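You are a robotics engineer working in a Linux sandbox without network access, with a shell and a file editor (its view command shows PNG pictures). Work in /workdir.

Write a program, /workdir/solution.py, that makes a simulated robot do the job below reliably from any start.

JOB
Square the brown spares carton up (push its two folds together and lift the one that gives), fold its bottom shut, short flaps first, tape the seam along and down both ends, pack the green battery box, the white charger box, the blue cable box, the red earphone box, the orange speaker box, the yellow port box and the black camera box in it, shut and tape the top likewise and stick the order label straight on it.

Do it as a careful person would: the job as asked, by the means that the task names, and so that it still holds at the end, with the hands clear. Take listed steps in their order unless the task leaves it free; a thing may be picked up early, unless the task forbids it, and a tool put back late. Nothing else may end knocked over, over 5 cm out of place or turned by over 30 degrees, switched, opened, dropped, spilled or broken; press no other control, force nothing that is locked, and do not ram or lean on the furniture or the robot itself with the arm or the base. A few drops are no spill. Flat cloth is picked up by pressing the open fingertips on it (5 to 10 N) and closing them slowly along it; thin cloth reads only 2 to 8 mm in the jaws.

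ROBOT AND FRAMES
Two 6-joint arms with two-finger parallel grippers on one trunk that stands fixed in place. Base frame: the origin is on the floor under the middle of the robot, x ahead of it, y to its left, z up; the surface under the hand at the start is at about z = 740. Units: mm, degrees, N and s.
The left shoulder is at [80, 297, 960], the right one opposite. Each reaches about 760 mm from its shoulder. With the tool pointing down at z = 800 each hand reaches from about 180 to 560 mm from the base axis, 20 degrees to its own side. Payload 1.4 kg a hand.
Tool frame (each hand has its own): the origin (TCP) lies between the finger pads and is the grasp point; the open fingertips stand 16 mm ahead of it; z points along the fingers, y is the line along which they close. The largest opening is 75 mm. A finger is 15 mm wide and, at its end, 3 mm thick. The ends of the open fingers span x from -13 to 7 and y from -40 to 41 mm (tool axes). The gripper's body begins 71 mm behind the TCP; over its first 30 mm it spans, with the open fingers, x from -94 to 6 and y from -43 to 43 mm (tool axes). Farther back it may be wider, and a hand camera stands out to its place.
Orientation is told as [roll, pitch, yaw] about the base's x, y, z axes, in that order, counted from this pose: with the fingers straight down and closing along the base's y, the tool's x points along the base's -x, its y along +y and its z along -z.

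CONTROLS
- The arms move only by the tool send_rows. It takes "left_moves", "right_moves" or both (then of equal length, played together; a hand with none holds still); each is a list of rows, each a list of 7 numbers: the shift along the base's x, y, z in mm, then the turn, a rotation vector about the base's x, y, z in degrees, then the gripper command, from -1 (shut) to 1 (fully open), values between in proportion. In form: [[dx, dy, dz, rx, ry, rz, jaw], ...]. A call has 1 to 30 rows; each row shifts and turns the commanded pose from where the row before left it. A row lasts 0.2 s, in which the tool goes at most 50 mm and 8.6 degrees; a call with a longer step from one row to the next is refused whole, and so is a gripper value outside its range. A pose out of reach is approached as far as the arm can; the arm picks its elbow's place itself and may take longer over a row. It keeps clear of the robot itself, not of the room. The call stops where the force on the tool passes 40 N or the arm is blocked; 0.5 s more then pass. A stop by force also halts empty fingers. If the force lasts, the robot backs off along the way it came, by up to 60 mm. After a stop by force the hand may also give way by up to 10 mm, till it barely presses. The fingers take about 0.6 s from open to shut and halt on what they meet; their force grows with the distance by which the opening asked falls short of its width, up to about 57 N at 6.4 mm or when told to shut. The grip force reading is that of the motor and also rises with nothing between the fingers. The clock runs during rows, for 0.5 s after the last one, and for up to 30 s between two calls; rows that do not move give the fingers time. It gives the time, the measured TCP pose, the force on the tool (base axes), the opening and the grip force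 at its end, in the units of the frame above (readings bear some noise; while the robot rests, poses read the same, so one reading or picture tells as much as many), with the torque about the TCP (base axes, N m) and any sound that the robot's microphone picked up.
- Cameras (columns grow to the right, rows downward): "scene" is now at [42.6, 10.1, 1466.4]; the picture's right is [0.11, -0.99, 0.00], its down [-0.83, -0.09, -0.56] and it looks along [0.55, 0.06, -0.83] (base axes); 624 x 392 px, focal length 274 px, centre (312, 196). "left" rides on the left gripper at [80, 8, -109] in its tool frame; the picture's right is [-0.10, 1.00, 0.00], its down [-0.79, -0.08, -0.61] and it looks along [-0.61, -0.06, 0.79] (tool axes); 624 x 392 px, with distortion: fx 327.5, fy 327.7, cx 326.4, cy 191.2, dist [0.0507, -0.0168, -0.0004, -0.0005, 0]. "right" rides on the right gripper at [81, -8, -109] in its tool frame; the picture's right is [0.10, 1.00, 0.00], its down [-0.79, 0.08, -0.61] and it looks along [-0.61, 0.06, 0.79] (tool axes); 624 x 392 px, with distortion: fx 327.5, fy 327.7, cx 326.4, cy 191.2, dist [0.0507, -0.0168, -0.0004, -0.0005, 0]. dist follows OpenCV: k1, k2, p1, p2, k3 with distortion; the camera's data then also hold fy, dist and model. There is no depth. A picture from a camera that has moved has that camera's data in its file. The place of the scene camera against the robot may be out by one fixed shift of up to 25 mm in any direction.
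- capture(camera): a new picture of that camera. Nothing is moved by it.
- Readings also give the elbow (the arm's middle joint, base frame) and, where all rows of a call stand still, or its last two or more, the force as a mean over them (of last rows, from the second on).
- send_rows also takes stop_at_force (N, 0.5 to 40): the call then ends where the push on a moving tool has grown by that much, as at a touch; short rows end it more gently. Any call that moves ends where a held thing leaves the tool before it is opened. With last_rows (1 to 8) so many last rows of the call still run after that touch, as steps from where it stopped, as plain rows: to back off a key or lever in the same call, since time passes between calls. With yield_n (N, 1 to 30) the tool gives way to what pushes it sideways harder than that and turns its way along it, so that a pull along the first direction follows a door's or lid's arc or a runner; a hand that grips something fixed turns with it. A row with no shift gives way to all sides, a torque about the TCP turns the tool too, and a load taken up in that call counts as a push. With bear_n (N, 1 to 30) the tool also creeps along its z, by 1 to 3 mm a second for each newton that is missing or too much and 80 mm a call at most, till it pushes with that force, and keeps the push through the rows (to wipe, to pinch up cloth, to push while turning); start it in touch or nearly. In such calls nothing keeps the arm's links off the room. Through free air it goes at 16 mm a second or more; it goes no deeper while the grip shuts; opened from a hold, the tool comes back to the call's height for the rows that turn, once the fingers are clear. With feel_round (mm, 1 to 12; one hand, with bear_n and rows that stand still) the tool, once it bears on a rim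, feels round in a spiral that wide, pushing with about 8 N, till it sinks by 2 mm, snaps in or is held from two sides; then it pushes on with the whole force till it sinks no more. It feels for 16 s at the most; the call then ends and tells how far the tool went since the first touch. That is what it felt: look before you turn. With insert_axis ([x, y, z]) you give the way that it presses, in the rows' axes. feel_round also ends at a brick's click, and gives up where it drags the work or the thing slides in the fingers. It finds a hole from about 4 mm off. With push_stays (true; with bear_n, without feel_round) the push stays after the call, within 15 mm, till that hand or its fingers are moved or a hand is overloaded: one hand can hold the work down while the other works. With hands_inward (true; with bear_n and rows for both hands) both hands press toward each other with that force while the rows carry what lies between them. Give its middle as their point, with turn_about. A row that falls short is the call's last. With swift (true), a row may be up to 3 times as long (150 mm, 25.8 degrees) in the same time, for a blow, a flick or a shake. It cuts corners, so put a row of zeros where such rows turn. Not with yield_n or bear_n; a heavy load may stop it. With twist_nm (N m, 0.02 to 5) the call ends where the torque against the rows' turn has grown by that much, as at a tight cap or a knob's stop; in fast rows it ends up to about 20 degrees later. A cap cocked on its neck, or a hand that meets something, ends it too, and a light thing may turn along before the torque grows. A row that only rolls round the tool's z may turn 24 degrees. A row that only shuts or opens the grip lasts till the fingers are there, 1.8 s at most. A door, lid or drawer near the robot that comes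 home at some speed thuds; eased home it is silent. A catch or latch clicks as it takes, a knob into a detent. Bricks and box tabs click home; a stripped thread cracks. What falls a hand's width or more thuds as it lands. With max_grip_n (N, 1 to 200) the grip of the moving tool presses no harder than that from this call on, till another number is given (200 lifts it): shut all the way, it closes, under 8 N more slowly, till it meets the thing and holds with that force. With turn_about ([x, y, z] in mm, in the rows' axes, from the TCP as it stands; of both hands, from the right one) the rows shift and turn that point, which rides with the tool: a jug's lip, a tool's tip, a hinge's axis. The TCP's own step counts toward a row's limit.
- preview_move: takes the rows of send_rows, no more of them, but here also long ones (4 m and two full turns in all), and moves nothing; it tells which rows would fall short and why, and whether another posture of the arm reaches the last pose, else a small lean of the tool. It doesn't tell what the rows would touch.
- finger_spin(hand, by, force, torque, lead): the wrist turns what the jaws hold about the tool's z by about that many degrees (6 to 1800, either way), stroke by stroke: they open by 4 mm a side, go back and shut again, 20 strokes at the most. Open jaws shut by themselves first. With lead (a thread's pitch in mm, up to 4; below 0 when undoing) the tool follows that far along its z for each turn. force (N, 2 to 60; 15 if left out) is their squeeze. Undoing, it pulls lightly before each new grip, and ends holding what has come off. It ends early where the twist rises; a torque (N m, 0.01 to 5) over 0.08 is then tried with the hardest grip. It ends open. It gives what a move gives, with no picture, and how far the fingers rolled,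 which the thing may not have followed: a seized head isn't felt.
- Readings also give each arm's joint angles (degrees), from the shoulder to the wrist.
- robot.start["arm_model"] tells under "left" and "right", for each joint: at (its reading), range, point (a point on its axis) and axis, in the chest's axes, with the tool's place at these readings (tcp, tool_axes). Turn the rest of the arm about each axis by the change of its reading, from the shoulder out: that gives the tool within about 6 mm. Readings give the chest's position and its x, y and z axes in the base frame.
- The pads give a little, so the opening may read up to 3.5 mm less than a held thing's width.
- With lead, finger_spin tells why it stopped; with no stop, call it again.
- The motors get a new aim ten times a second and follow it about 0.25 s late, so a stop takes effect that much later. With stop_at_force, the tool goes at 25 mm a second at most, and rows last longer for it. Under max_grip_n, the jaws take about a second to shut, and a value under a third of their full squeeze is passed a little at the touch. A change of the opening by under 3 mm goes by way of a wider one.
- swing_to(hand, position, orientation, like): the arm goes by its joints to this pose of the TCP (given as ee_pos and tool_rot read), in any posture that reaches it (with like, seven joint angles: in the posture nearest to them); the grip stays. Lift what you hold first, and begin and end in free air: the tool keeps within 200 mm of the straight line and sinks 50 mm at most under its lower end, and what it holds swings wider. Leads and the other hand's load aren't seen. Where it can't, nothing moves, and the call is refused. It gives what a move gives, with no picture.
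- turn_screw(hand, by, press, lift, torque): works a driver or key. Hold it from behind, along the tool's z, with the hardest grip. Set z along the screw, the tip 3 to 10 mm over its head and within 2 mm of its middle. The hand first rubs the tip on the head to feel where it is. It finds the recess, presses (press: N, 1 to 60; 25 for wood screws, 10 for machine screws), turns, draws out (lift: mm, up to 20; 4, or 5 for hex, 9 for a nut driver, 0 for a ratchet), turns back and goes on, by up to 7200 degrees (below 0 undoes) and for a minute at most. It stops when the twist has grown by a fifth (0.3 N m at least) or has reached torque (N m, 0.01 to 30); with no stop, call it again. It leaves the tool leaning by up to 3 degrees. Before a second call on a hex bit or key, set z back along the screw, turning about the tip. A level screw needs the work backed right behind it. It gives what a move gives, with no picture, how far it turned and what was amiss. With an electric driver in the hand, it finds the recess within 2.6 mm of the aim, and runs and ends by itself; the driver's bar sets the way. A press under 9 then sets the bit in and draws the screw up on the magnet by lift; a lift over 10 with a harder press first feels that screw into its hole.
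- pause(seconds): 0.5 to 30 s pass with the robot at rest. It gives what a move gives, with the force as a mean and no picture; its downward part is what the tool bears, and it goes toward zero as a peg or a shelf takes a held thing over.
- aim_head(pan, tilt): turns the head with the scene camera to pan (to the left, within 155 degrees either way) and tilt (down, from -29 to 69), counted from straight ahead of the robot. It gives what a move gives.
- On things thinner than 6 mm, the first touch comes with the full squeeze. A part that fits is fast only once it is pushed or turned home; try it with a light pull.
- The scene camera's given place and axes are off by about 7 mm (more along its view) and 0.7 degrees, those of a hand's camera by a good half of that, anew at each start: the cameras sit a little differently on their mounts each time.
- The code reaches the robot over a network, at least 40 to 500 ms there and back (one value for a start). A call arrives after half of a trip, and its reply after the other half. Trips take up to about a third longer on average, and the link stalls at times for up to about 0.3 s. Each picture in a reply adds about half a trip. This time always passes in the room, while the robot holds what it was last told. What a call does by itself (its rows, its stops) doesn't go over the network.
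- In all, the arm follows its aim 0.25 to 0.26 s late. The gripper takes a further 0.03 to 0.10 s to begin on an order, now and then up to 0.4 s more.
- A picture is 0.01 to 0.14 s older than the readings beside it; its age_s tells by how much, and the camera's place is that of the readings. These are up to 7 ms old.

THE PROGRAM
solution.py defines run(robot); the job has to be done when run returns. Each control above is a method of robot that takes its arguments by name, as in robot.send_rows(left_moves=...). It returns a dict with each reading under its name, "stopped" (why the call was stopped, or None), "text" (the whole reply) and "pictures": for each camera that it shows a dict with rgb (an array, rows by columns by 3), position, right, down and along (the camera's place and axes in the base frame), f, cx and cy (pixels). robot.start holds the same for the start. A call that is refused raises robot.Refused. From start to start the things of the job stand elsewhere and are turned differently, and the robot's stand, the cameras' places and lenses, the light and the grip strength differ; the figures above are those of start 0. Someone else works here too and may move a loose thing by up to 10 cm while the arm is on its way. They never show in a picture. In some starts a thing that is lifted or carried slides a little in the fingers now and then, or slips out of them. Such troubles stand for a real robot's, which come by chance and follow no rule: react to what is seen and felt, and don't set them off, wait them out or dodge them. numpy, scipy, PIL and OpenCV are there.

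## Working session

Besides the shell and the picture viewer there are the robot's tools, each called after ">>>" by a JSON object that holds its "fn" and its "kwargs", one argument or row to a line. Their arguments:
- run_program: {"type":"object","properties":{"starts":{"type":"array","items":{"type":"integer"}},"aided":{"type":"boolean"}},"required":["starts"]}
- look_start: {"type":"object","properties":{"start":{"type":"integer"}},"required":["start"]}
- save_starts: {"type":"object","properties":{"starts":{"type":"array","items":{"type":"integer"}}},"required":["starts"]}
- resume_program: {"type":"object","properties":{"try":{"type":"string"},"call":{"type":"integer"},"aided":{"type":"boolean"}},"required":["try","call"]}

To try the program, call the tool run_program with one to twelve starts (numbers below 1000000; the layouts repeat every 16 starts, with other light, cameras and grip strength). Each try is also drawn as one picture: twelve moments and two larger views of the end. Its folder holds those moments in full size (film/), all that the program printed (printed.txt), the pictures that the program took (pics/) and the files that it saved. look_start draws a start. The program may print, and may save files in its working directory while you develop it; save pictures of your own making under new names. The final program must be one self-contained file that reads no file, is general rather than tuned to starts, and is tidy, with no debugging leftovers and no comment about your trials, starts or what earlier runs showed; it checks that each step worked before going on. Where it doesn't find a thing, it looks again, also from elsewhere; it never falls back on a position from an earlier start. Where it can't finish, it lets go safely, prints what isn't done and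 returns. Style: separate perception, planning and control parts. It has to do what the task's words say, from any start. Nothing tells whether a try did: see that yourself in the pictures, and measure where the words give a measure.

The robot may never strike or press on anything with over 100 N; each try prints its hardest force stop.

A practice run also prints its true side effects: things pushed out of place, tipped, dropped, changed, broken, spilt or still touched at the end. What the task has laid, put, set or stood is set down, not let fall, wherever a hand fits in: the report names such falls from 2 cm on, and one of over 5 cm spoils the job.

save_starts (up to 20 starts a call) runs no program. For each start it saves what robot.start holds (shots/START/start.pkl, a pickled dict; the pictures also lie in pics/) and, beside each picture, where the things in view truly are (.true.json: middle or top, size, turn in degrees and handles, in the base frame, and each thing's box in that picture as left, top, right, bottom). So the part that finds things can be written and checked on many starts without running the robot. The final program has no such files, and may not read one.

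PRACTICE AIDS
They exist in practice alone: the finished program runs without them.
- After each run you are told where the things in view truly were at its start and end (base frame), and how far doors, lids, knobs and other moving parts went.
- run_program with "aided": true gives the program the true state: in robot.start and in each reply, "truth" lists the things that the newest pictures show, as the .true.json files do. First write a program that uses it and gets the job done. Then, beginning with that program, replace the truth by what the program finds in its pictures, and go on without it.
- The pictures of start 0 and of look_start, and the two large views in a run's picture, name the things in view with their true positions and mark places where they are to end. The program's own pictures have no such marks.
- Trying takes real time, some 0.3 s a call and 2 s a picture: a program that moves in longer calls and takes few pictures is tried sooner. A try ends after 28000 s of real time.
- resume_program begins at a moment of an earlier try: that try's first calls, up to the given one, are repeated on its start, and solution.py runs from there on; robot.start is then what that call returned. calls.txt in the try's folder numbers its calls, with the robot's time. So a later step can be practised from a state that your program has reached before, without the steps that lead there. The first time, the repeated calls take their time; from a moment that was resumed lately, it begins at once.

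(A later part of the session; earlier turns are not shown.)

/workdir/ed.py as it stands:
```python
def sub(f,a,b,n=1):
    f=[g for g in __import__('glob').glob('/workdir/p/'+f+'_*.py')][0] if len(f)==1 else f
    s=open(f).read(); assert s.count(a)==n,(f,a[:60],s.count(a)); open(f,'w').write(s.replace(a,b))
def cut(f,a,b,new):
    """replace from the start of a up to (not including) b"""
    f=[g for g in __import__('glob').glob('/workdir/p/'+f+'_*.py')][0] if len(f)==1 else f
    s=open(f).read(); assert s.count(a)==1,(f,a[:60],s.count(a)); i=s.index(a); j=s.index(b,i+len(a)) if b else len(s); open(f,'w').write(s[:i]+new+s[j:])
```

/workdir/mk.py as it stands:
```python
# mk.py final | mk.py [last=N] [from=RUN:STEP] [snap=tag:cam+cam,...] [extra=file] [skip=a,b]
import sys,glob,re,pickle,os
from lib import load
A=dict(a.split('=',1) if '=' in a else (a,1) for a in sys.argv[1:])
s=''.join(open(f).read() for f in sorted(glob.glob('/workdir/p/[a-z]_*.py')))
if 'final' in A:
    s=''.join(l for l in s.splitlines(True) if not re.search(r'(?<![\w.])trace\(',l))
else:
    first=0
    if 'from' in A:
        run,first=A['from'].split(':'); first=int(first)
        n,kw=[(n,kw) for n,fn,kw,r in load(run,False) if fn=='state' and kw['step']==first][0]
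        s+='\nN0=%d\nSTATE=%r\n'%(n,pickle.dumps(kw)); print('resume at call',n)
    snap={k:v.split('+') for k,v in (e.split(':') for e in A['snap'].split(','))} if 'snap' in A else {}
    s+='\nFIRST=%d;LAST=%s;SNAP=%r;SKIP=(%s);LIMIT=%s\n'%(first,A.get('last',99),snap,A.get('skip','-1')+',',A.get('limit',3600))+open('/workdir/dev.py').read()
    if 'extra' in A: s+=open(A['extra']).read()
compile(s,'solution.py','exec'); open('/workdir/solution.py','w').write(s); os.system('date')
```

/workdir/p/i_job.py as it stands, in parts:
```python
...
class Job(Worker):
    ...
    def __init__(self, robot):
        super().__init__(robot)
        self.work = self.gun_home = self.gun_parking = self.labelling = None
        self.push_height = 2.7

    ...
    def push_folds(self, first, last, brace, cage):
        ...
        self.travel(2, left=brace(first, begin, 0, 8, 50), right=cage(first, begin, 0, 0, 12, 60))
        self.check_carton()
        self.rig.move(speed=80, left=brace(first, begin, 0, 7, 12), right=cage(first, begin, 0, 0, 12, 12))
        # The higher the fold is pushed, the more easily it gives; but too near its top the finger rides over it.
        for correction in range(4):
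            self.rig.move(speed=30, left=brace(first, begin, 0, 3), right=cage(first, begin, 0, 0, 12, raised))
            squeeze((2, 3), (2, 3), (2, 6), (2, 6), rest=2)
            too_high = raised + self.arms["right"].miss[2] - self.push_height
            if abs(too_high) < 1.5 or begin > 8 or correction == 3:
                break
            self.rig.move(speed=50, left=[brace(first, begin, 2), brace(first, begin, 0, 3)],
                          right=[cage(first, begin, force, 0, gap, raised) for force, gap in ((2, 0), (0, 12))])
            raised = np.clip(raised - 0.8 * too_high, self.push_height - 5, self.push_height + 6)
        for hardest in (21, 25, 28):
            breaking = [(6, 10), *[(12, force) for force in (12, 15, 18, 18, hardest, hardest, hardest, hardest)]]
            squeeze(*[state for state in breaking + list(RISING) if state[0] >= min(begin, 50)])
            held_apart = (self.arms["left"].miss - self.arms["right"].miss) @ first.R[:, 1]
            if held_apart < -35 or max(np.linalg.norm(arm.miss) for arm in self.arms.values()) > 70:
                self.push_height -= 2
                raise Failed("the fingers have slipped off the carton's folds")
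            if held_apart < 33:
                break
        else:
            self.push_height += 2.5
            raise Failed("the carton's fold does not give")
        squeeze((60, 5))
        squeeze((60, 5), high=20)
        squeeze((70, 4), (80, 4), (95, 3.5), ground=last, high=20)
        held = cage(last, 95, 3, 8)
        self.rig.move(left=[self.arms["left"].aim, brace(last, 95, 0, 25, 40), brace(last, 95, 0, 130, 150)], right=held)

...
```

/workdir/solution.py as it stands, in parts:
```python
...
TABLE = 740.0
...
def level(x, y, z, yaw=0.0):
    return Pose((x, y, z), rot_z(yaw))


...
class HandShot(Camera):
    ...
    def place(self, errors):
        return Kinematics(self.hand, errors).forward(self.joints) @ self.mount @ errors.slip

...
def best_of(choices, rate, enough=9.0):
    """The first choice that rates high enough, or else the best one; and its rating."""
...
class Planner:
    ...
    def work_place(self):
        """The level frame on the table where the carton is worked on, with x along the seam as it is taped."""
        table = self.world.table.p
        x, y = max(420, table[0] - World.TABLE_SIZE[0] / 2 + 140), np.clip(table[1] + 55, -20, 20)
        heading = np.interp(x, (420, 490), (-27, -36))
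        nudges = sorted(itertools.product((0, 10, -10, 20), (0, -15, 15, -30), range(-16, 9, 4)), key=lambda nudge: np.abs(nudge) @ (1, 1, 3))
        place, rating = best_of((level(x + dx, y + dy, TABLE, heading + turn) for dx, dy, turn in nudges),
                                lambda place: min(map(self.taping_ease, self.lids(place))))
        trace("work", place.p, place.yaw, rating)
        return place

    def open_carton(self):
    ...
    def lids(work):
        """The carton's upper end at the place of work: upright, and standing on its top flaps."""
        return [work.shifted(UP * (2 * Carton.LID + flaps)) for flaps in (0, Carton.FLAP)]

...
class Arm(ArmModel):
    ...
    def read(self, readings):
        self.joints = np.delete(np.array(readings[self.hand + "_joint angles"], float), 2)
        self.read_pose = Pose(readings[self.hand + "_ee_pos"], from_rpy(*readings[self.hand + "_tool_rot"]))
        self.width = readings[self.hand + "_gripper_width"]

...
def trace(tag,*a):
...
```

View /workdir/pics/o.png

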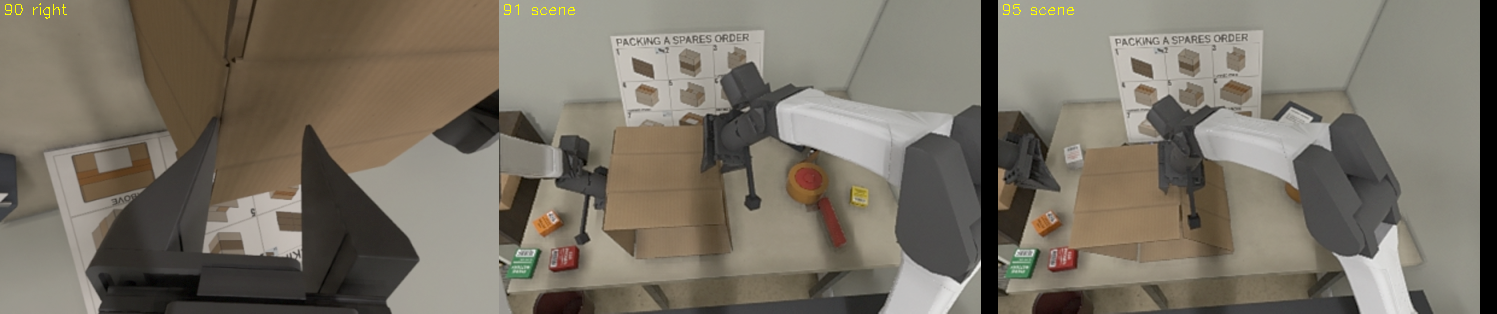

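```bash
cd /workdir && cat > e1.py <<'E'
from ed import *
sub('i','self.push_height = 2.7','self.push_height = 3.3')
sub('i','abs(too_high) < 1.5','abs(too_high) < 1.1')
sub('i','''                break
        else:
            self.push_height += 2.5
''','''                break
            self.push_height += 0.7
        else:
''')
sub('i','self.push_height -= 2','self.push_height -= 1.7')
sub('i','raised - 0.8 * too_high, self.push_height - 5, self.push_height + 6','raised - too_high, self.push_height - 5, self.push_height + 7')
E
PYTHONPATH=. python3 e1.py; grep -h " taped " runs/07[0349]_*/trace.txt runs/081_*/trace.txt | sed 's/.*taped//' | sort | uniq -c | sort -k1 -n -r | head -20; sed -n 325,420p p/g_plan.py
```

```text
     99  (1.00 1.00 1.00)
      3  (1.00 0.00 1.00)
      2  (1.00 0.10 1.00)
      2  (0.33 0.00 1.00)
      2  (0.20 0.00 1.00)
      1  (1.00 0.07 1.00)
      1  (0.35 0.00 1.00)
      1  (0.17 0.00 1.00)

        places = [level(x, home.p[1] + dy, home.p[2], yaw) for x in range(330, 531, 10) for dy in range(-60, 101, 10) for yaw in (80, 92, 68, 56)]
        best, rating = None, 0.0
        for place in sorted(places, key=lambda place: abs(place.p[0] - 450) + abs(place.p[1] + 390) / 2):
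            if all(limit > rating for limit in limits(place)):
                best, rating = place, min(limits(place))
        trace("parking", best, rating)
        if best is None:
            raise Failed("there is no room to lay the gun ready")
        return best

    def label_moves(self):
        """Where the label goes in the lid's frame, how the right hand holds it and how the left presses it; and their rating."""
        lid, label, ease = self.world.carton.lid, self.world.feeder, self.judge(touched=["feeder", "carton"])

        def rated(along, skew):
            place = lid @ Pose((along, -42, 0))
            laying = [holding_label(skew, place, *state) for state in LABEL_LAY + LABEL_LEAVE]
            right = ease("right", [holding_label(skew, label, *state) for state in LABEL_APPROACH + LABEL_LIFT] + laying)
            outline = np.vstack([self.arms["right"].outline(aim) for aim in laying[len(LABEL_LAY) - 1:]])

            def beside(posture):
                aims = [dabbing(*posture, place, *spot) for spot in ((42, 0), (45, 60, 60), (45, -25), (-45, -25))]
                return min(ease("left", aims), between(self.arms["left"].outline(aims[0]), outline) - 3)
            posture, left = best_of([(35, -25), (35, -40), (45, -32), (45, -45), (25, -50), (45, -20), (55, -30)], beside)
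            return (lid.inv() @ place, partial(holding_label, skew), partial(dabbing, *posture)), min(left, right)
        return best_of(itertools.starmap(rated, itertools.product((25, 45, 0), (30, 38, 45, 22))), lambda plan: plan[1])[0]

    # ---- the boxes

    @staticmethod
    def work_zones(work):
        """The room on the table that the carton and the gun sweep at the place of work."""
        turning = [Block(level(*work.p, yaw), (265, 195, 200)) for yaw in np.linspace(-90, work.yaw, 5)]
        return turning + [Block(level(*work.p), (290, 265, 200)), Block(work, (380, 70, 200))]

    @staticmethod
    def squaring_zones(ground, work):
        """The room that the fingers need beside the flat carton, and the carton on its way to the place of work."""
        sweep = [Block(ground.toward(level(*work.p), share), (285, 260, 200)) for share in (0.3, 0.6)]
        return sweep + [span(ground, (-45, 35), (-340, 165), (0, 100))]

    def stowing(self, name, hand):
        """The best places for a box in the upright carton.  Each hand reaches the end that is away from its own side."""
        meant = np.multiply(self.STOWAGE[name], (SIDE[hand], 1))
        rated = []
        for spot in itertools.product((self.END * SIDE[hand], *range(-24, 25, 4)), (meant[1], *range(-45, 46, 15))):
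            box, room = self.stowed(name, spot)
            rated.append((min(room, 13) - np.linalg.norm(spot - meant) / 10, box))
        best = max(rating for rating, _ in rated)
        return [box.at(self.world.carton.lid @ box.pose) for rating, box in sorted(rated, key=lambda pair: -pair[0])[:2] if rating > best - 1]

    def stowed(self, name, spot):
        """A box at a spot in the lid's frame, on the bottom or on another box.

        Also tells how many mm it has to spare: beside it, under the short flaps as they are bent in, and before it would tip.
        """
        half, packed = np.divide(Box.SIZES[name], 2), list(self.world.packed.values())
        gaps = [(np.abs(spot - box.pose.p[:2]) - half[:2] - np.ptp(box.corners, axis=0)[:2] / 2).max() for box in packed]
        under = max((box for box, gap in zip(packed, gaps) if gap < 0), key=lambda box: box.top[2], default=None)
        bottom = under.top[2] if under else Carton.CARD * (1 + (abs(spot[0]) > 30)) - 2 * Carton.LID
        to_wall = vec(Carton.LONG, Carton.WIDE) / 2 - np.abs(spot) - half[:2]
        below_hinge = -1.5 * Carton.CARD - bottom - 2 * half[2]
        rooms = [gap for box, gap in zip(packed, gaps) if box.top[2] > bottom + 3]
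        rooms += [to_wall[1] - 12, max(below_hinge - 54, math.hypot(to_wall[0], below_hinge) - Carton.FLAP + 4), below_hinge - 18]
        if under:
            rooms.append((under.size / 2 - np.abs(under.pose.inv()((*spot, 0))))[:2].min() - 8)
        return Box(name, Pose((*spot, bottom + half[2]))), min(rooms)

    def packing(self, box):
        """The hand, the grasp, the place in the upright carton and the way there for a box; None if it cannot be taken as it lies."""
        carton = self.world.carton
        ease = self.judge(ignored=["carton", box.name], extra=Carton(carton.pose).panels()[:8])
        hand = self.nearer(box.pose.p)

        def choices():
            for stowed in self.stowing(box.name, hand):
                pitches = (35, 30, 40) if abs(carton.lid.inv()(stowed.pose.p)[0]) > 50 else (0, 6, -6)
                for pitch, turn in itertools.product(pitches, (0, 180)):
                    grasp, place = box_grasp(box, turn, pitch), stowed.at(stowed.pose.moved(0, 0, turn + 90 - 90 * SIDE[hand]))
                    if ease(hand, reaching(box, grasp)) > 3:
                        for last, first in itertools.product((0, 6, 12), (12, 22, 32)):
                            yield hand, grasp, place, lowering(first, last, place, grasp, carton.lid)
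        plan, rating = best_of(choices(), lambda plan: ease(hand, plan[3]), 3.5)
        return plan if rating > -3 else None

    def foreseen(self, name, gun):
        """A planner for the time when the named box is to be packed."""
        world, order = copy.copy(self.world), list(self.STOWAGE)
        world.carton, world.gun = self.open_carton(), gun
        world.boxes = {other: box for other, box in world.boxes.items() if other in order[order.index(name):]}
        return Planner(world, self.arms)

    def grasps(self, box):
        """The hands and grasps that can take a box as it lies, the surest first."""
        ease = self.judge(ignored=[box.name])
```

```bash
cd /workdir && OMP_NUM_THREADS=1 timeout 560 python3 fake.py 0:16 'WARN|failed|CRASH|Stopped|route' | cut -c1-160 | head; python3 mk.py final && cat > lint.py <<'E'
import ast,re,collections
s=open('solution.py').read(); t=ast.parse(s); cnt=collections.Counter(re.findall(r'[A-Za-z_]\w*',s))
names=set()
for n in ast.walk(t):
    if isinstance(n,(ast.FunctionDef,ast.ClassDef)): names.add(n.name)
    elif isinstance(n,ast.Name) and isinstance(n.ctx,ast.Store): names.add(n.id)
    elif isinstance(n,ast.alias): names.add((n.asname or n.name))
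    elif isinstance(n,ast.Attribute) and isinstance(n.ctx,ast.Store): names.add(n.attr)
print('once:',[n for n in names if cnt[n]<2])
for f in ast.walk(t):
    if isinstance(f,ast.FunctionDef):
        st={n.id for n in ast.walk(f) if isinstance(n,ast.Name) and isinstance(n.ctx,ast.Store)}|{a.arg for a in f.args.args}; ld={n.id for n in ast.walk(f) if isinstance(n,ast.Name) and isinstance(n.ctx,ast.Load)}
        if st-ld-{'_','self','cls'}: print(f.name,st-ld-{'_'})
print(len(s.splitlines()),max(map(len,s.splitlines())),[w for w in ('trace','truth','open(','pickle','TODO') if w in s])
E
python3 lint.py; head -42 solution.py; grep -n "^\s*#" solution.py | grep -v "====" | cut -c1-170
```

```text
0(0) 1:Stopped at step 2, as unsupported operand type(s) for @: 'NoneType' and 'Pose'.
1(1) 1:Stopped at step 2, as unsupported operand type(s) for @: 'NoneType' and 'Pose'.
2(2) 1:Stopped at step 2, as unsupported operand type(s) for @: 'NoneType' and 'Pose'.
3(3) 1:Stopped at step 2, as unsupported operand type(s) for @: 'NoneType' and 'Pose'.
4(4) 1:Stopped at step 2, as unsupported operand type(s) for @: 'NoneType' and 'Pose'.
5(5) 1:Stopped at step 2, as unsupported operand type(s) for @: 'NoneType' and 'Pose'.
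6(6) 1:Stopped at step 2, as unsupported operand type(s) for @: 'NoneType' and 'Pose'.
7(7) 1:Stopped at step 2, as unsupported operand type(s) for @: 'NoneType' and 'Pose'.
8(8) 1:Stopped at step 2, as unsupported operand type(s) for @: 'NoneType' and 'Pose'.
9(9) 1:Stopped at step 2, as unsupported operand type(s) for @: 'NoneType' and 'Pose'.
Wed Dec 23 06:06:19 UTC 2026
once: ['__matmul__', '__call__']
rim_points {'camera'}
work_place {'rating'}
2854 148 ['trace']
"""Pack a spares order: square the carton, tape its bottom, pack seven boxes, tape its top and label it.

The parts, in order: geometry, models of the robot and the things, perception, planning, control and
the steps of the job.  Units are mm, degrees and N; poses are in the base frame unless said otherwise.
"""
import contextlib
import copy
import itertools
import math
from functools import cached_property, lru_cache, partial

import cv2
import numpy as np
from numpy.lib.stride_tricks import sliding_window_view
from scipy.spatial.distance import cdist
from scipy.spatial.transform import Rotation

# ======================================================================================================
# Geometry
# ======================================================================================================

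UP = np.array([0.0, 0.0, 1.0])
TOOL_DOWN = np.diag([-1.0, 1.0, -1.0])
CUBE = np.array(list(itertools.product((-1.0, 1.0), repeat=3)))
LATTICE = np.array(list(itertools.product(np.linspace(-1, 1, 5), np.linspace(-1, 1, 4), (-1, 1))))
TABLE = 740.0
SIDE = {"left": 1, "right": -1}
HANDS = tuple(SIDE)
OTHER = dict(zip(HANDS, HANDS[::-1]))


class Failed(Exception):
    """A step that cannot be carried through."""


def vec(*values):
    return np.array(values, float)


def unit(v):
    v = np.asarray(v, float)
    return v / np.linalg.norm(v, axis=-1, keepdims=True)
19:# Geometry
182:# Models of the robot
189:# The corners of the gripper and its camera have to keep further from the robot's body than from other things.
383:# Models of the things
583:# Perception: pictures, and fitting models to them
659:# Each of the following tells, from 0 to 1, how much each pixel of a picture looks like something.
861:# Perception: finding the things, and calibration
1129:# Planning: the shapes of the hands' moves
1130:#
1131:# Each function gives one aim.  Its first arguments are the planner's to choose, and the last ones tell
1132:# how far the move has got.
1174:# Ways to pinch the carton: the middle between the hands, and the length and the slope of the line between them.
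1175:# Held behind its middle, the carton goes over by its own weight.
1354:# Planning: choosing postures, places and routes
1380:    # For each box, in the order of packing: how far from the carton's middle it is meant to go, along it and across it.
1388:    # ---- rating
1418:    # ---- routes
1484:    # ---- looking
1521:    # ---- the carton
1626:    # ---- the gun and the label
1701:    # ---- the boxes
1856:# Control
2056:# The job
2072:    # ---- getting about
2123:    # ---- looking
2244:    # ---- taking and putting
2370:    # ---- getting ready
2428:    # ---- squaring and turning the carton
2477:        # The higher the fold is pushed, the more easily it gives; but too near its top the finger rides over it.
2587:    # ---- shutting and taping an end
2755:    # ---- packing and labelling
```

```bash
cd /workdir && grep -n "trace" solution.py; grep -n "def rim_points" -B1 -A8 p/d_see.py; grep -n "seek_label" fake.py
```

```text
126:        trace = np.trace(other.R @ self.R.T)
127:        return np.linalg.norm(other.p - self.p), math.degrees(math.acos(min(1.0, max(-1.0, (trace - 1) / 2))))
190-    @staticmethod
191:    def rim_points(camera, parts):
192-        """Pairs of corners, and shares of the way between them, that lie on the outline of all parts together."""
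193-        flat = camera.ideal(np.vstack(parts)) * camera.K[0, 0]
194-        firsts = np.cumsum([0] + [len(part) for part in parts])
195-        hulls = [a + cv2.convexHull(flat[a:b].astype(np.float32), returnPoints=False)[:, 0] for a, b in zip(firsts, firsts[1:])]
196-        edges = np.vstack([np.c_[hull, np.roll(hull, -1)] for hull in hulls])
197-        runs = flat[edges[:, 1]] - flat[edges[:, 0]]
198-        outward = unit(runs + 1e-9)[:, ::-1] * (1, -1)
199-        spacing = np.clip(np.ptp(flat, axis=0).max() / 50, 2, 12)
--
233-    @staticmethod
234:    def rim_points(camera, parts):
235-        share = np.linspace(0.03, 0.97, 16)
236-        return np.repeat(np.arange(2 * len(parts)).reshape(-1, 2), len(share), axis=0), np.tile(share, len(parts))
237-
238-    @staticmethod
239-    def borders(camera, likeness, pixels, normals, reach):
240-        out = np.arange(-4 * reach - 24, 4 * reach + 25) / 4
241-        probes = pixels[:, None] + normals[:, None] * out[:, None]
242-        along = normals[:, None, ::-1] * (1, -1)
63:    seek_gun=seek_label=lambda s:s.rest()
```

```bash
cd /workdir && sed -i 's/    seek_gun=seek_label=lambda s:s.rest()/    seek_gun=seek_label=lambda s:s.rest() or s.world.feeder/' fake.py && cat > e1.py <<'E'
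from ed import *
sub('g','''        place, rating = best_of((level(x + dx, y + dy, TABLE, heading + turn) for dx, dy, turn in nudges),
                                lambda place: min(map(self.taping_ease, self.lids(place))))
        trace("work", place.p, place.yaw, rating)
        return place
''','''        places = (level(x + dx, y + dy, TABLE, heading + turn) for dx, dy, turn in nudges)
        return best_of(places, lambda place: min(map(self.taping_ease, self.lids(place))))[0]
''')
E
PYTHONPATH=. python3 e1.py; OMP_NUM_THREADS=1 timeout 560 python3 fake.py 0:16 'WARN|failed|CRASH|Stopped|route' | cut -c1-160 | head; python3 mk.py final; python3 lint.py; cp solution.py final_v2.py
```

```text
7(7) 7:WARN limit -1 right [-31,19,26,64,69,65]
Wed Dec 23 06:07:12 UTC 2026
once: ['__matmul__', '__call__']
rim_points {'camera'}
2853 148 ['trace']
```

>>> {"fn": "run_program", "kwargs": {
  "starts": [200,201,202,203,204,205,206,207,208,209,210,211]
}}

```text
start 200: the program ran to its end; ended at 1205 s after 516 calls; force stops 0; side effects: none; picture: runs/083_start200/film.png
truly, at the start (base frame, mm): brown spares carton middle [387.0, 98.0, 742.0], turned -89.0 degrees; green battery box middle [584.0, 106.0, 749.0], turned -150.0 degrees; brown spares carton inside top [342.0, 97.0, 828.0], turned -89.0 degrees; white charger box middle [265.0, 300.0, 757.0], turned -74.0 degrees; blue cable box middle [436.0, 268.0, 752.0], turned -98.0 degrees; red earphone box middle [364.0, 380.0, 754.0], turned -163.0 degrees; orange speaker box middle [585.0, 222.0, 753.0], turned 178.0 degrees; yellow port box middle [310.0, -267.0, 750.0], turned -60.0 degrees; black camera box middle [575.0, 364.0, 751.0], turned 25.0 degrees; order label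 middle [651.0, -319.0, 815.0], turned -134.0 degrees; brown spares carton back bottom flap middle [295.0, -73.0, 752.0], turned to 0.0 degrees (shut 90.0, open 0.0); brown spares carton back wall middle [389.0, -72.0, 752.0], turned to 178.0 degrees (shut 90.0, open 0.0); brown spares carton front bottom flap middle [293.0, 96.0, 742.0], turned to 0.0 degrees (shut 90.0, open 0.0); brown spares carton left bottom flap middle [296.0, 132.0, 749.0], turned to 0.0 degrees (shut 90.0, open 0.0); brown spares carton left wall middle [386.0, 133.0, 749.0], turned to 2.0 degrees (shut 90.0, open 0.0); brown spares carton back top flap middle [482.0, -71.0, 752.0], turned to 0.0 degrees (shut 90.0, open 0.0)
truly, at the end (base frame, mm): brown spares carton middle [459.0, 97.0, 792.0], turned -27.0 degrees; order label middle [418.0, -30.0, 845.0], turned -118.0 degrees; brown spares carton left top flap middle [351.0, 57.0, 839.0], turned to 90.0 degrees (shut 90.0, open 0.0); red tape gun middle [400.0, -306.0, 769.0], turned 5.0 degrees; brown spares carton left wall middle [312.0, 76.0, 792.0], turned to 89.1 degrees (shut 90.0, open 0.0); brown spares carton front top flap middle [439.0, 59.0, 843.0], turned to 90.2 degrees (shut 90.0, open 0.0); brown spares carton back top flap middle [401.0, -20.0, 843.0], turned to 90.2 degrees (shut 90.0, open 0.0); brown spares carton back wall middle [381.0, -58.0, 792.0], turned to 90.9 degrees (shut 90.0, open 0.0); brown spares carton right top flap middle [490.0, -17.0, 839.0], turned to 90.0 degrees (shut 90.0, open 0.0)
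truly, parts that move: brown spares carton back bottom flap turns from 90 (shut) to 0 (open) degrees: 0 at the start, -1.5 to 90.3 on the way, 90 at the end; brown spares carton back wall turns from 90 (shut) to 0 (open) degrees: 178 at the start, 45 to 178 on the way, 90.9 at the end; brown spares carton front bottom flap turns from 90 (shut) to 0 (open) degrees: 0 at the start, -1.5 to 90.3 on the way, 90 at the end; brown spares carton left bottom flap turns from 90 (shut) to 0 (open) degrees: 0 at the start, 0 to 147.6 on the way, 89.7 at the end; brown spares carton left wall turns from 90 (shut) to 0 (open) degrees: 2 at the start, 2 to 135 on the way, 89.1 at the end; brown spares carton back top flap turns from 90 (shut) to 0 (open) degrees: 0 at the start, -1 to 90.3 on the way, 90.2 at the end; brown spares carton left top flap turns from 90 (shut) to 0 (open) degrees: 0 at the start, -1.5 to 145.9 on the way, 90 at the end; brown spares carton front top flap turns from 90 (shut) to 0 (open) degrees: 0 at the start, 0 to 90.3 on the way, 90.2 at the end
The order is packed, taped and labelled.

start 201: the program ran to its end; ended at 1030 s after 508 calls; force stops 0; side effects: none; picture: runs/083_start201/film.png
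truly, at the start (base frame, mm): brown spares carton middle [514.0, -56.0, 742.0], turned -88.0 degrees; green battery box middle [501.0, 157.0, 749.0], turned -89.0 degrees; brown spares carton inside top [470.0, -58.0, 828.0], turned -88.0 degrees; white charger box middle [382.0, 141.0, 757.0], turned -61.0 degrees; blue cable box middle [596.0, 129.0, 752.0], turned 21.0 degrees; red earphone box middle [398.0, 241.0, 754.0], turned -26.0 degrees; orange speaker box middle [646.0, 226.0, 753.0], turned -30.0 degrees; yellow port box middle [400.0, -434.0, 750.0], turned -97.0 degrees; black camera box middle [512.0, 246.0, 751.0], turned -87.0 degrees; brown spares carton back bottom flap middle [428.0, -230.0, 752.0], turned to 0.0 degrees (shut 90.0, open 0.0); brown spares carton front bottom flap middle [421.0, -60.0, 742.0], turned to 0.0 degrees (shut 90.0, open 0.0); brown spares carton left bottom flap middle [423.0, -25.0, 749.0], turned to 0.0 degrees (shut 90.0, open 0.0); brown spares carton back wall middle [522.0, -226.0, 752.0], turned to 178.0 degrees (shut 90.0, open 0.0); brown spares carton left wall middle [513.0, -21.0, 749.0], turned to 2.0 degrees (shut 90.0, open 0.0); brown spares carton back top flap middle [615.0, -222.0, 752.0], turned to -0.0 degrees (shut 90.0, open 0.0); open hand-over box middle [610.0, 450.0, 782.0], turned 0.0 degrees
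truly, at the end (base frame, mm): brown spares carton middle [481.0, 48.0, 792.0], turned -35.0 degrees; order label middle [439.0, -74.0, 845.0], turned -124.0 degrees; brown spares carton back top flap middle [409.0, -60.0, 843.0], turned to 90.2 degrees (shut 90.0, open 0.0); brown spares carton back wall middle [384.0, -96.0, 792.0], turned to 91.2 degrees (shut 90.0, open 0.0); brown spares carton left top flap middle [369.0, 22.0, 839.0], turned to 90.0 degrees (shut 90.0, open 0.0); brown spares carton left wall middle [333.0, 46.0, 792.0], turned to 88.8 degrees (shut 90.0, open 0.0); brown spares carton right top flap middle [497.0, -69.0, 839.0], turned to 90.0 degrees (shut 90.0, open 0.0); brown spares carton front top flap middle [456.0, 13.0, 843.0], turned to 90.2 degrees (shut 90.0, open 0.0); brown spares carton right wall middle [532.0, -94.0, 792.0], turned to 88.8 degrees (shut 90.0, open 0.0)
truly, parts that move: brown spares carton back bottom flap turns from 90 (shut) to 0 (open) degrees: 0 at the start, 0 to 90.3 on the way, 90 at the end; brown spares carton front bottom flap turns from 90 (shut) to 0 (open) degrees: 0 at the start, -0.8 to 90.3 on the way, 90 at the end; brown spares carton left bottom flap turns from 90 (shut) to 0 (open) degrees: 0 at the start, 0 to 143.7 on the way, 89.7 at the end; brown spares carton back wall turns from 90 (shut) to 0 (open) degrees: 178 at the start, 45 to 178 on the way, 91.2 at the end; brown spares carton left wall turns from 90 (shut) to 0 (open) degrees: 2 at the start, 2 to 135 on the way, 88.8 at the end; brown spares carton back top flap turns from 90 (shut) to 0 (open) degrees: -0 at the start, -1.3 to 90.3 on the way, 90.2 at the end; brown spares carton left top flap turns from 90 (shut)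 to 0 (open) degrees: 0 at the start, 0 to 141.3 on the way, 90 at the end; brown spares carton front top flap turns from 90 (shut) to 0 (open) degrees: 0 at the start, 0 to 90.3 on the way, 90.2 at the end
Drawing back, as the left hand has missed its grasp.
The order is packed, taped and labelled.

start 202: the program ran to its end; ended at 993 s after 487 calls; force stops 0; side effects: none; picture: runs/083_start202/film.png
truly, at the start (base frame, mm): brown spares carton middle [435.0, 95.0, 742.0], turned -90.0 degrees; green battery box middle [506.0, 274.0, 749.0], turned 47.0 degrees; brown spares carton inside top [390.0, 95.0, 828.0], turned -90.0 degrees; white charger box middle [635.0, 372.0, 757.0], turned 108.0 degrees; blue cable box middle [637.0, 126.0, 752.0], turned 145.0 degrees; red earphone box middle [317.0, 343.0, 754.0], turned -175.0 degrees; orange speaker box middle [418.0, 407.0, 753.0], turned 38.0 degrees; yellow port box middle [334.0, -258.0, 750.0], turned -87.0 degrees; black camera box middle [650.0, 221.0, 751.0], turned -41.0 degrees; order label middle [671.0, -288.0, 815.0], turned -132.0 degrees; brown spares carton back bottom flap middle [341.0, -75.0, 752.0], turned to 0.0 degrees (shut 90.0, open 0.0); brown spares carton back wall middle [435.0, -75.0, 752.0], turned to 178.0 degrees (shut 90.0, open 0.0); brown spares carton front bottom flap middle [341.0, 95.0, 742.0], turned to 0.0 degrees (shut 90.0, open 0.0); brown spares carton left bottom flap middle [345.0, 130.0, 749.0], turned to 0.0 degrees (shut 90.0, open 0.0); brown spares carton left wall middle [435.0, 130.0, 749.0], turned to 2.0 degrees (shut 90.0, open 0.0); brown spares carton back top flap middle [529.0, -75.0, 752.0], turned to 0.0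 degrees (shut 90.0, open 0.0)
truly, at the end (base frame, mm): brown spares carton middle [471.0, 102.0, 792.0], turned -29.0 degrees; order label middle [430.0, -24.0, 845.0], turned -119.0 degrees; brown spares carton left top flap middle [362.0, 63.0, 839.0], turned to 90.0 degrees (shut 90.0, open 0.0); brown spares carton left wall middle [324.0, 83.0, 792.0], turned to 88.6 degrees (shut 90.0, open 0.0); brown spares carton front top flap middle [450.0, 64.0, 843.0], turned to 90.2 degrees (shut 90.0, open 0.0); red tape gun middle [449.0, -306.0, 769.0], turned 5.0 degrees; brown spares carton back top flap middle [412.0, -14.0, 843.0], turned to 90.2 degrees (shut 90.0, open 0.0); brown spares carton back wall middle [391.0, -52.0, 792.0], turned to 91.4 degrees (shut 90.0, open 0.0); brown spares carton right top flap middle [500.0, -13.0, 839.0], turned to 90.0 degrees (shut 90.0, open 0.0)
truly, parts that move: brown spares carton back bottom flap turns from 90 (shut) to 0 (open) degrees: 0 at the start, 0 to 90.3 on the way, 90 at the end; brown spares carton back wall turns from 90 (shut) to 0 (open) degrees: 178 at the start, 45 to 178 on the way, 91.4 at the end; brown spares carton front bottom flap turns from 90 (shut) to 0 (open) degrees: 0 at the start, -0.8 to 90.3 on the way, 90 at the end; brown spares carton left bottom flap turns from 90 (shut) to 0 (open) degrees: 0 at the start, 0 to 149.8 on the way, 89.7 at the end; brown spares carton left wall turns from 90 (shut) to 0 (open) degrees: 2 at the start, 2 to 135 on the way, 88.6 at the end; brown spares carton back top flap turns from 90 (shut) to 0 (open) degrees: 0 at the start, -1.8 to 90.3 on the way, 90.2 at the end; brown spares carton left top flap turns from 90 (shut) to 0 (open)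 degrees: 0 at the start, -1.5 to 145.9 on the way, 90 at the end; brown spares carton front top flap turns from 90 (shut) to 0 (open) degrees: 0 at the start, 0 to 90.3 on the way, 90.2 at the end
The order is packed, taped and labelled.

start 203: the program ran to its end; ended at 987 s after 479 calls; force stops 0; side effects: none; picture: runs/083_start203/film.png
truly, at the start (base frame, mm): brown spares carton middle [443.0, 59.0, 742.0], turned -92.0 degrees; green battery box middle [350.0, 286.0, 749.0], turned 46.0 degrees; brown spares carton inside top [399.0, 61.0, 828.0], turned -92.0 degrees; white charger box middle [427.0, 401.0, 757.0], turned -130.0 degrees; blue cable box middle [513.0, 240.0, 752.0], turned 85.0 degrees; red earphone box middle [248.0, 265.0, 754.0], turned -9.0 degrees; orange speaker box middle [539.0, 401.0, 753.0], turned 68.0 degrees; yellow port box middle [291.0, -266.0, 750.0], turned -83.0 degrees; black camera box middle [322.0, 396.0, 751.0], turned -93.0 degrees; brown spares carton back bottom flap middle [343.0, -107.0, 752.0], turned to 0.0 degrees (shut 90.0, open 0.0); brown spares carton front bottom flap middle [349.0, 62.0, 742.0], turned to 0.0 degrees (shut 90.0, open 0.0); brown spares carton back wall middle [437.0, -111.0, 752.0], turned to 178.0 degrees (shut 90.0, open 0.0); brown spares carton left bottom flap middle [355.0, 97.0, 749.0], turned to 0.0 degrees (shut 90.0, open 0.0); brown spares carton left wall middle [444.0, 94.0, 749.0], turned to 2.0 degrees (shut 90.0, open 0.0); brown spares carton back top flap middle [531.0, -114.0, 752.0], turned to 0.0 degrees (shut 90.0, open 0.0); red tape gun middle [399.0, -308.0, 769.0], turned 5.0 degrees
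truly, at the end (base frame, mm): brown spares carton middle [477.0, 78.0, 792.0], turned -36.0 degrees; order label middle [417.0, -41.0, 845.0], turned -126.0 degrees; brown spares carton left top flap middle [364.0, 54.0, 839.0], turned to 89.9 degrees (shut 90.0, open 0.0); red tape gun middle [401.0, -309.0, 769.0], turned 5.0 degrees; brown spares carton left wall middle [329.0, 79.0, 792.0], turned to 88.6 degrees (shut 90.0, open 0.0); brown spares carton back top flap middle [403.0, -30.0, 843.0], turned to 90.2 degrees (shut 90.0, open 0.0); brown spares carton front top flap middle [452.0, 43.0, 843.0], turned to 90.2 degrees (shut 90.0, open 0.0); brown spares carton back wall middle [377.0, -64.0, 792.0], turned to 91.4 degrees (shut 90.0, open 0.0); brown spares carton right top flap middle [490.0, -41.0, 839.0], turned to 89.9 degrees (shut 90.0, open 0.0)
truly, parts that move: brown spares carton back bottom flap turns from 90 (shut) to 0 (open) degrees: 0 at the start, -1.5 to 90.3 on the way, 90 at the end; brown spares carton front bottom flap turns from 90 (shut) to 0 (open) degrees: 0 at the start, -1.5 to 90.3 on the way, 90 at the end; brown spares carton back wall turns from 90 (shut) to 0 (open) degrees: 178 at the start, 45 to 178 on the way, 91.4 at the end; brown spares carton left bottom flap turns from 90 (shut) to 0 (open) degrees: 0 at the start, 0 to 145.1 on the way, 89.7 at the end; brown spares carton left wall turns from 90 (shut) to 0 (open) degrees: 2 at the start, 2 to 135 on the way, 88.6 at the end; brown spares carton back top flap turns from 90 (shut) to 0 (open) degrees: 0 at the start, -1.6 to 90.3 on the way, 90.2 at the end; brown spares carton left top flap turns from 90 (shut) to 0 (open) degrees: 0 at the start, -0.8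 to 145.9 on the way, 89.9 at the end; brown spares carton front top flap turns from 90 (shut) to 0 (open) degrees: 0 at the start, 0 to 90.3 on the way, 90.2 at the end
Drawing back, as stopped in row 7 (left hand): the arm was blocked (hand on something outside); the commanded pose is now the measured one.
The order is packed, taped and labelled.

start 204: the program ran to its end; ended at 1043 s after 495 calls; force stops 0; side effects: none; picture: runs/083_start204/film.png
truly, at the start (base frame, mm): brown spares carton middle [411.0, -13.0, 742.0], turned -88.0 degrees; green battery box middle [467.0, 193.0, 749.0], turned -117.0 degrees; brown spares carton inside top [367.0, -15.0, 828.0], turned -88.0 degrees; white charger box middle [581.0, 145.0, 757.0], turned 12.0 degrees; blue cable box middle [591.0, 327.0, 752.0], turned -174.0 degrees; red earphone box middle [292.0, 251.0, 754.0], turned -63.0 degrees; orange speaker box middle [272.0, 159.0, 753.0], turned -174.0 degrees; yellow port box middle [288.0, -342.0, 750.0], turned -72.0 degrees; black camera box middle [381.0, 210.0, 751.0], turned -159.0 degrees; order label middle [641.0, -430.0, 815.0], turned -135.0 degrees; brown spares carton back bottom flap middle [324.0, -186.0, 752.0], turned to 0.0 degrees (shut 90.0, open 0.0); brown spares carton back wall middle [418.0, -183.0, 752.0], turned to 178.0 degrees (shut 90.0, open 0.0); brown spares carton front bottom flap middle [318.0, -16.0, 742.0], turned to 0.0 degrees (shut 90.0, open 0.0); brown spares carton left bottom flap middle [320.0, 19.0, 749.0], turned to 0.0 degrees (shut 90.0, open 0.0); brown spares carton left wall middle [410.0, 22.0, 749.0], turned to 2.0 degrees (shut 90.0, open 0.0); brown spares carton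 back top flap middle [512.0, -179.0, 752.0], turned to 0.0 degrees (shut 90.0, open 0.0)
truly, at the end (base frame, mm): brown spares carton middle [459.0, 65.0, 792.0], turned -27.0 degrees; order label middle [417.0, -56.0, 845.0], turned -116.0 degrees; brown spares carton back top flap middle [403.0, -53.0, 843.0], turned to 90.2 degrees (shut 90.0, open 0.0); brown spares carton left top flap middle [352.0, 24.0, 839.0], turned to 90.0 degrees (shut 90.0, open 0.0); brown spares carton back wall middle [383.0, -91.0, 792.0], turned to 91.4 degrees (shut 90.0, open 0.0); red tape gun middle [395.0, -407.0, 769.0], turned 5.0 degrees; brown spares carton left wall middle [313.0, 42.0, 792.0], turned to 88.6 degrees (shut 90.0, open 0.0); brown spares carton front top flap middle [439.0, 26.0, 843.0], turned to 90.2 degrees (shut 90.0, open 0.0); brown spares carton right top flap middle [491.0, -50.0, 839.0], turned to 90.0 degrees (shut 90.0, open 0.0)
truly, parts that move: brown spares carton back bottom flap turns from 90 (shut) to 0 (open) degrees: 0 at the start, 0 to 90.3 on the way, 90 at the end; brown spares carton back wall turns from 90 (shut) to 0 (open) degrees: 178 at the start, 45 to 178 on the way, 91.4 at the end; brown spares carton front bottom flap turns from 90 (shut) to 0 (open) degrees: 0 at the start, -0.5 to 90.3 on the way, 90 at the end; brown spares carton left bottom flap turns from 90 (shut) to 0 (open) degrees: 0 at the start, 0 to 147.9 on the way, 89.7 at the end; brown spares carton left wall turns from 90 (shut) to 0 (open) degrees: 2 at the start, 2 to 135 on the way, 88.6 at the end; brown spares carton back top flap turns from 90 (shut) to 0 (open) degrees: 0 at the start, -1.1 to 90.3 on the way, 90.2 at the end; brown spares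 carton left top flap turns from 90 (shut) to 0 (open) degrees: 0 at the start, -0.4 to 145.9 on the way, 90 at the end; brown spares carton front top flap turns from 90 (shut) to 0 (open) degrees: 0 at the start, 0 to 90.3 on the way, 90.2 at the end
The order is packed, taped and labelled.

start 205: the program ran to its end; ended at 1074 s after 484 calls; force stops 0; side effects: none; picture: runs/083_start205/film.png
truly, at the start (base frame, mm): brown spares carton middle [485.0, -22.0, 742.0], turned -97.0 degrees; green battery box middle [647.0, 178.0, 749.0], turned -165.0 degrees; brown spares carton inside top [441.0, -17.0, 828.0], turned -97.0 degrees; white charger box middle [418.0, 159.0, 757.0], turned -19.0 degrees; blue cable box middle [641.0, -160.0, 752.0], turned 147.0 degrees; red earphone box middle [543.0, 206.0, 754.0], turned 25.0 degrees; orange speaker box middle [556.0, 314.0, 753.0], turned 155.0 degrees; yellow port box middle [393.0, -358.0, 750.0], turned -76.0 degrees; black camera box middle [362.0, 262.0, 751.0], turned -11.0 degrees; order label middle [749.0, -395.0, 815.0], turned -138.0 degrees; brown spares carton back bottom flap middle [372.0, -180.0, 752.0], turned to 0.0 degrees (shut 90.0, open 0.0); brown spares carton front bottom flap middle [392.0, -11.0, 742.0], turned to 0.0 degrees (shut 90.0, open 0.0); brown spares carton back wall middle [465.0, -191.0, 752.0], turned to 178.0 degrees (shut 90.0, open 0.0); brown spares carton left bottom flap middle [400.0, 23.0, 749.0], turned to 0.0 degrees (shut 90.0, open 0.0); brown spares carton left wall middle [489.0, 13.0, 749.0], turned to 2.0 degrees (shut 90.0, open 0.0); brown spares carton back top flap middle [558.0, -202.0, 752.0], turned to 0.0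 degrees (shut 90.0, open 0.0)
truly, at the end (base frame, mm): brown spares carton middle [476.0, 58.0, 792.0], turned -30.0 degrees; order label middle [431.0, -65.0, 845.0], turned -120.0 degrees; brown spares carton back top flap middle [414.0, -56.0, 843.0], turned to 90.2 degrees (shut 90.0, open 0.0); brown spares carton back wall middle [393.0, -94.0, 792.0], turned to 91.3 degrees (shut 90.0, open 0.0); brown spares carton left top flap middle [367.0, 22.0, 839.0], turned to 90.0 degrees (shut 90.0, open 0.0); brown spares carton left wall middle [329.0, 43.0, 792.0], turned to 88.7 degrees (shut 90.0, open 0.0); brown spares carton front top flap middle [455.0, 21.0, 843.0], turned to 90.2 degrees (shut 90.0, open 0.0); brown spares carton right top flap middle [502.0, -58.0, 839.0], turned to 90.2 degrees (shut 90.0, open 0.0); red tape gun middle [498.0, -408.0, 769.0], turned 5.0 degrees
truly, parts that move: brown spares carton back bottom flap turns from 90 (shut) to 0 (open) degrees: 0 at the start, -1.5 to 90.3 on the way, 90 at the end; brown spares carton front bottom flap turns from 90 (shut) to 0 (open) degrees: 0 at the start, -1.5 to 90.3 on the way, 90 at the end; brown spares carton back wall turns from 90 (shut) to 0 (open) degrees: 178 at the start, 45 to 178 on the way, 91.3 at the end; brown spares carton left bottom flap turns from 90 (shut) to 0 (open) degrees: 0 at the start, 0 to 144.6 on the way, 89.7 at the end; brown spares carton left wall turns from 90 (shut) to 0 (open) degrees: 2 at the start, 2 to 135 on the way, 88.7 at the end; brown spares carton back top flap turns from 90 (shut) to 0 (open) degrees: 0 at the start, -0.9 to 90.3 on the way, 90.2 at the end; brown spares carton left top flap turns from 90 (shut) to 0 (open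) degrees: 0 at the start, 0 to 141.3 on the way, 90 at the end; brown spares carton front top flap turns from 90 (shut) to 0 (open) degrees: 0 at the start, 0 to 90.3 on the way, 90.2 at the end
Drawing back, as stopped in row 8 (left hand): the arm was blocked (hand on something outside); the commanded pose is now the measured one.
The order is packed, taped and labelled.

start 206: the program ran to its end; ended at 1230 s after 625 calls; force stops 0; side effects: none; picture: runs/083_start206/film.png
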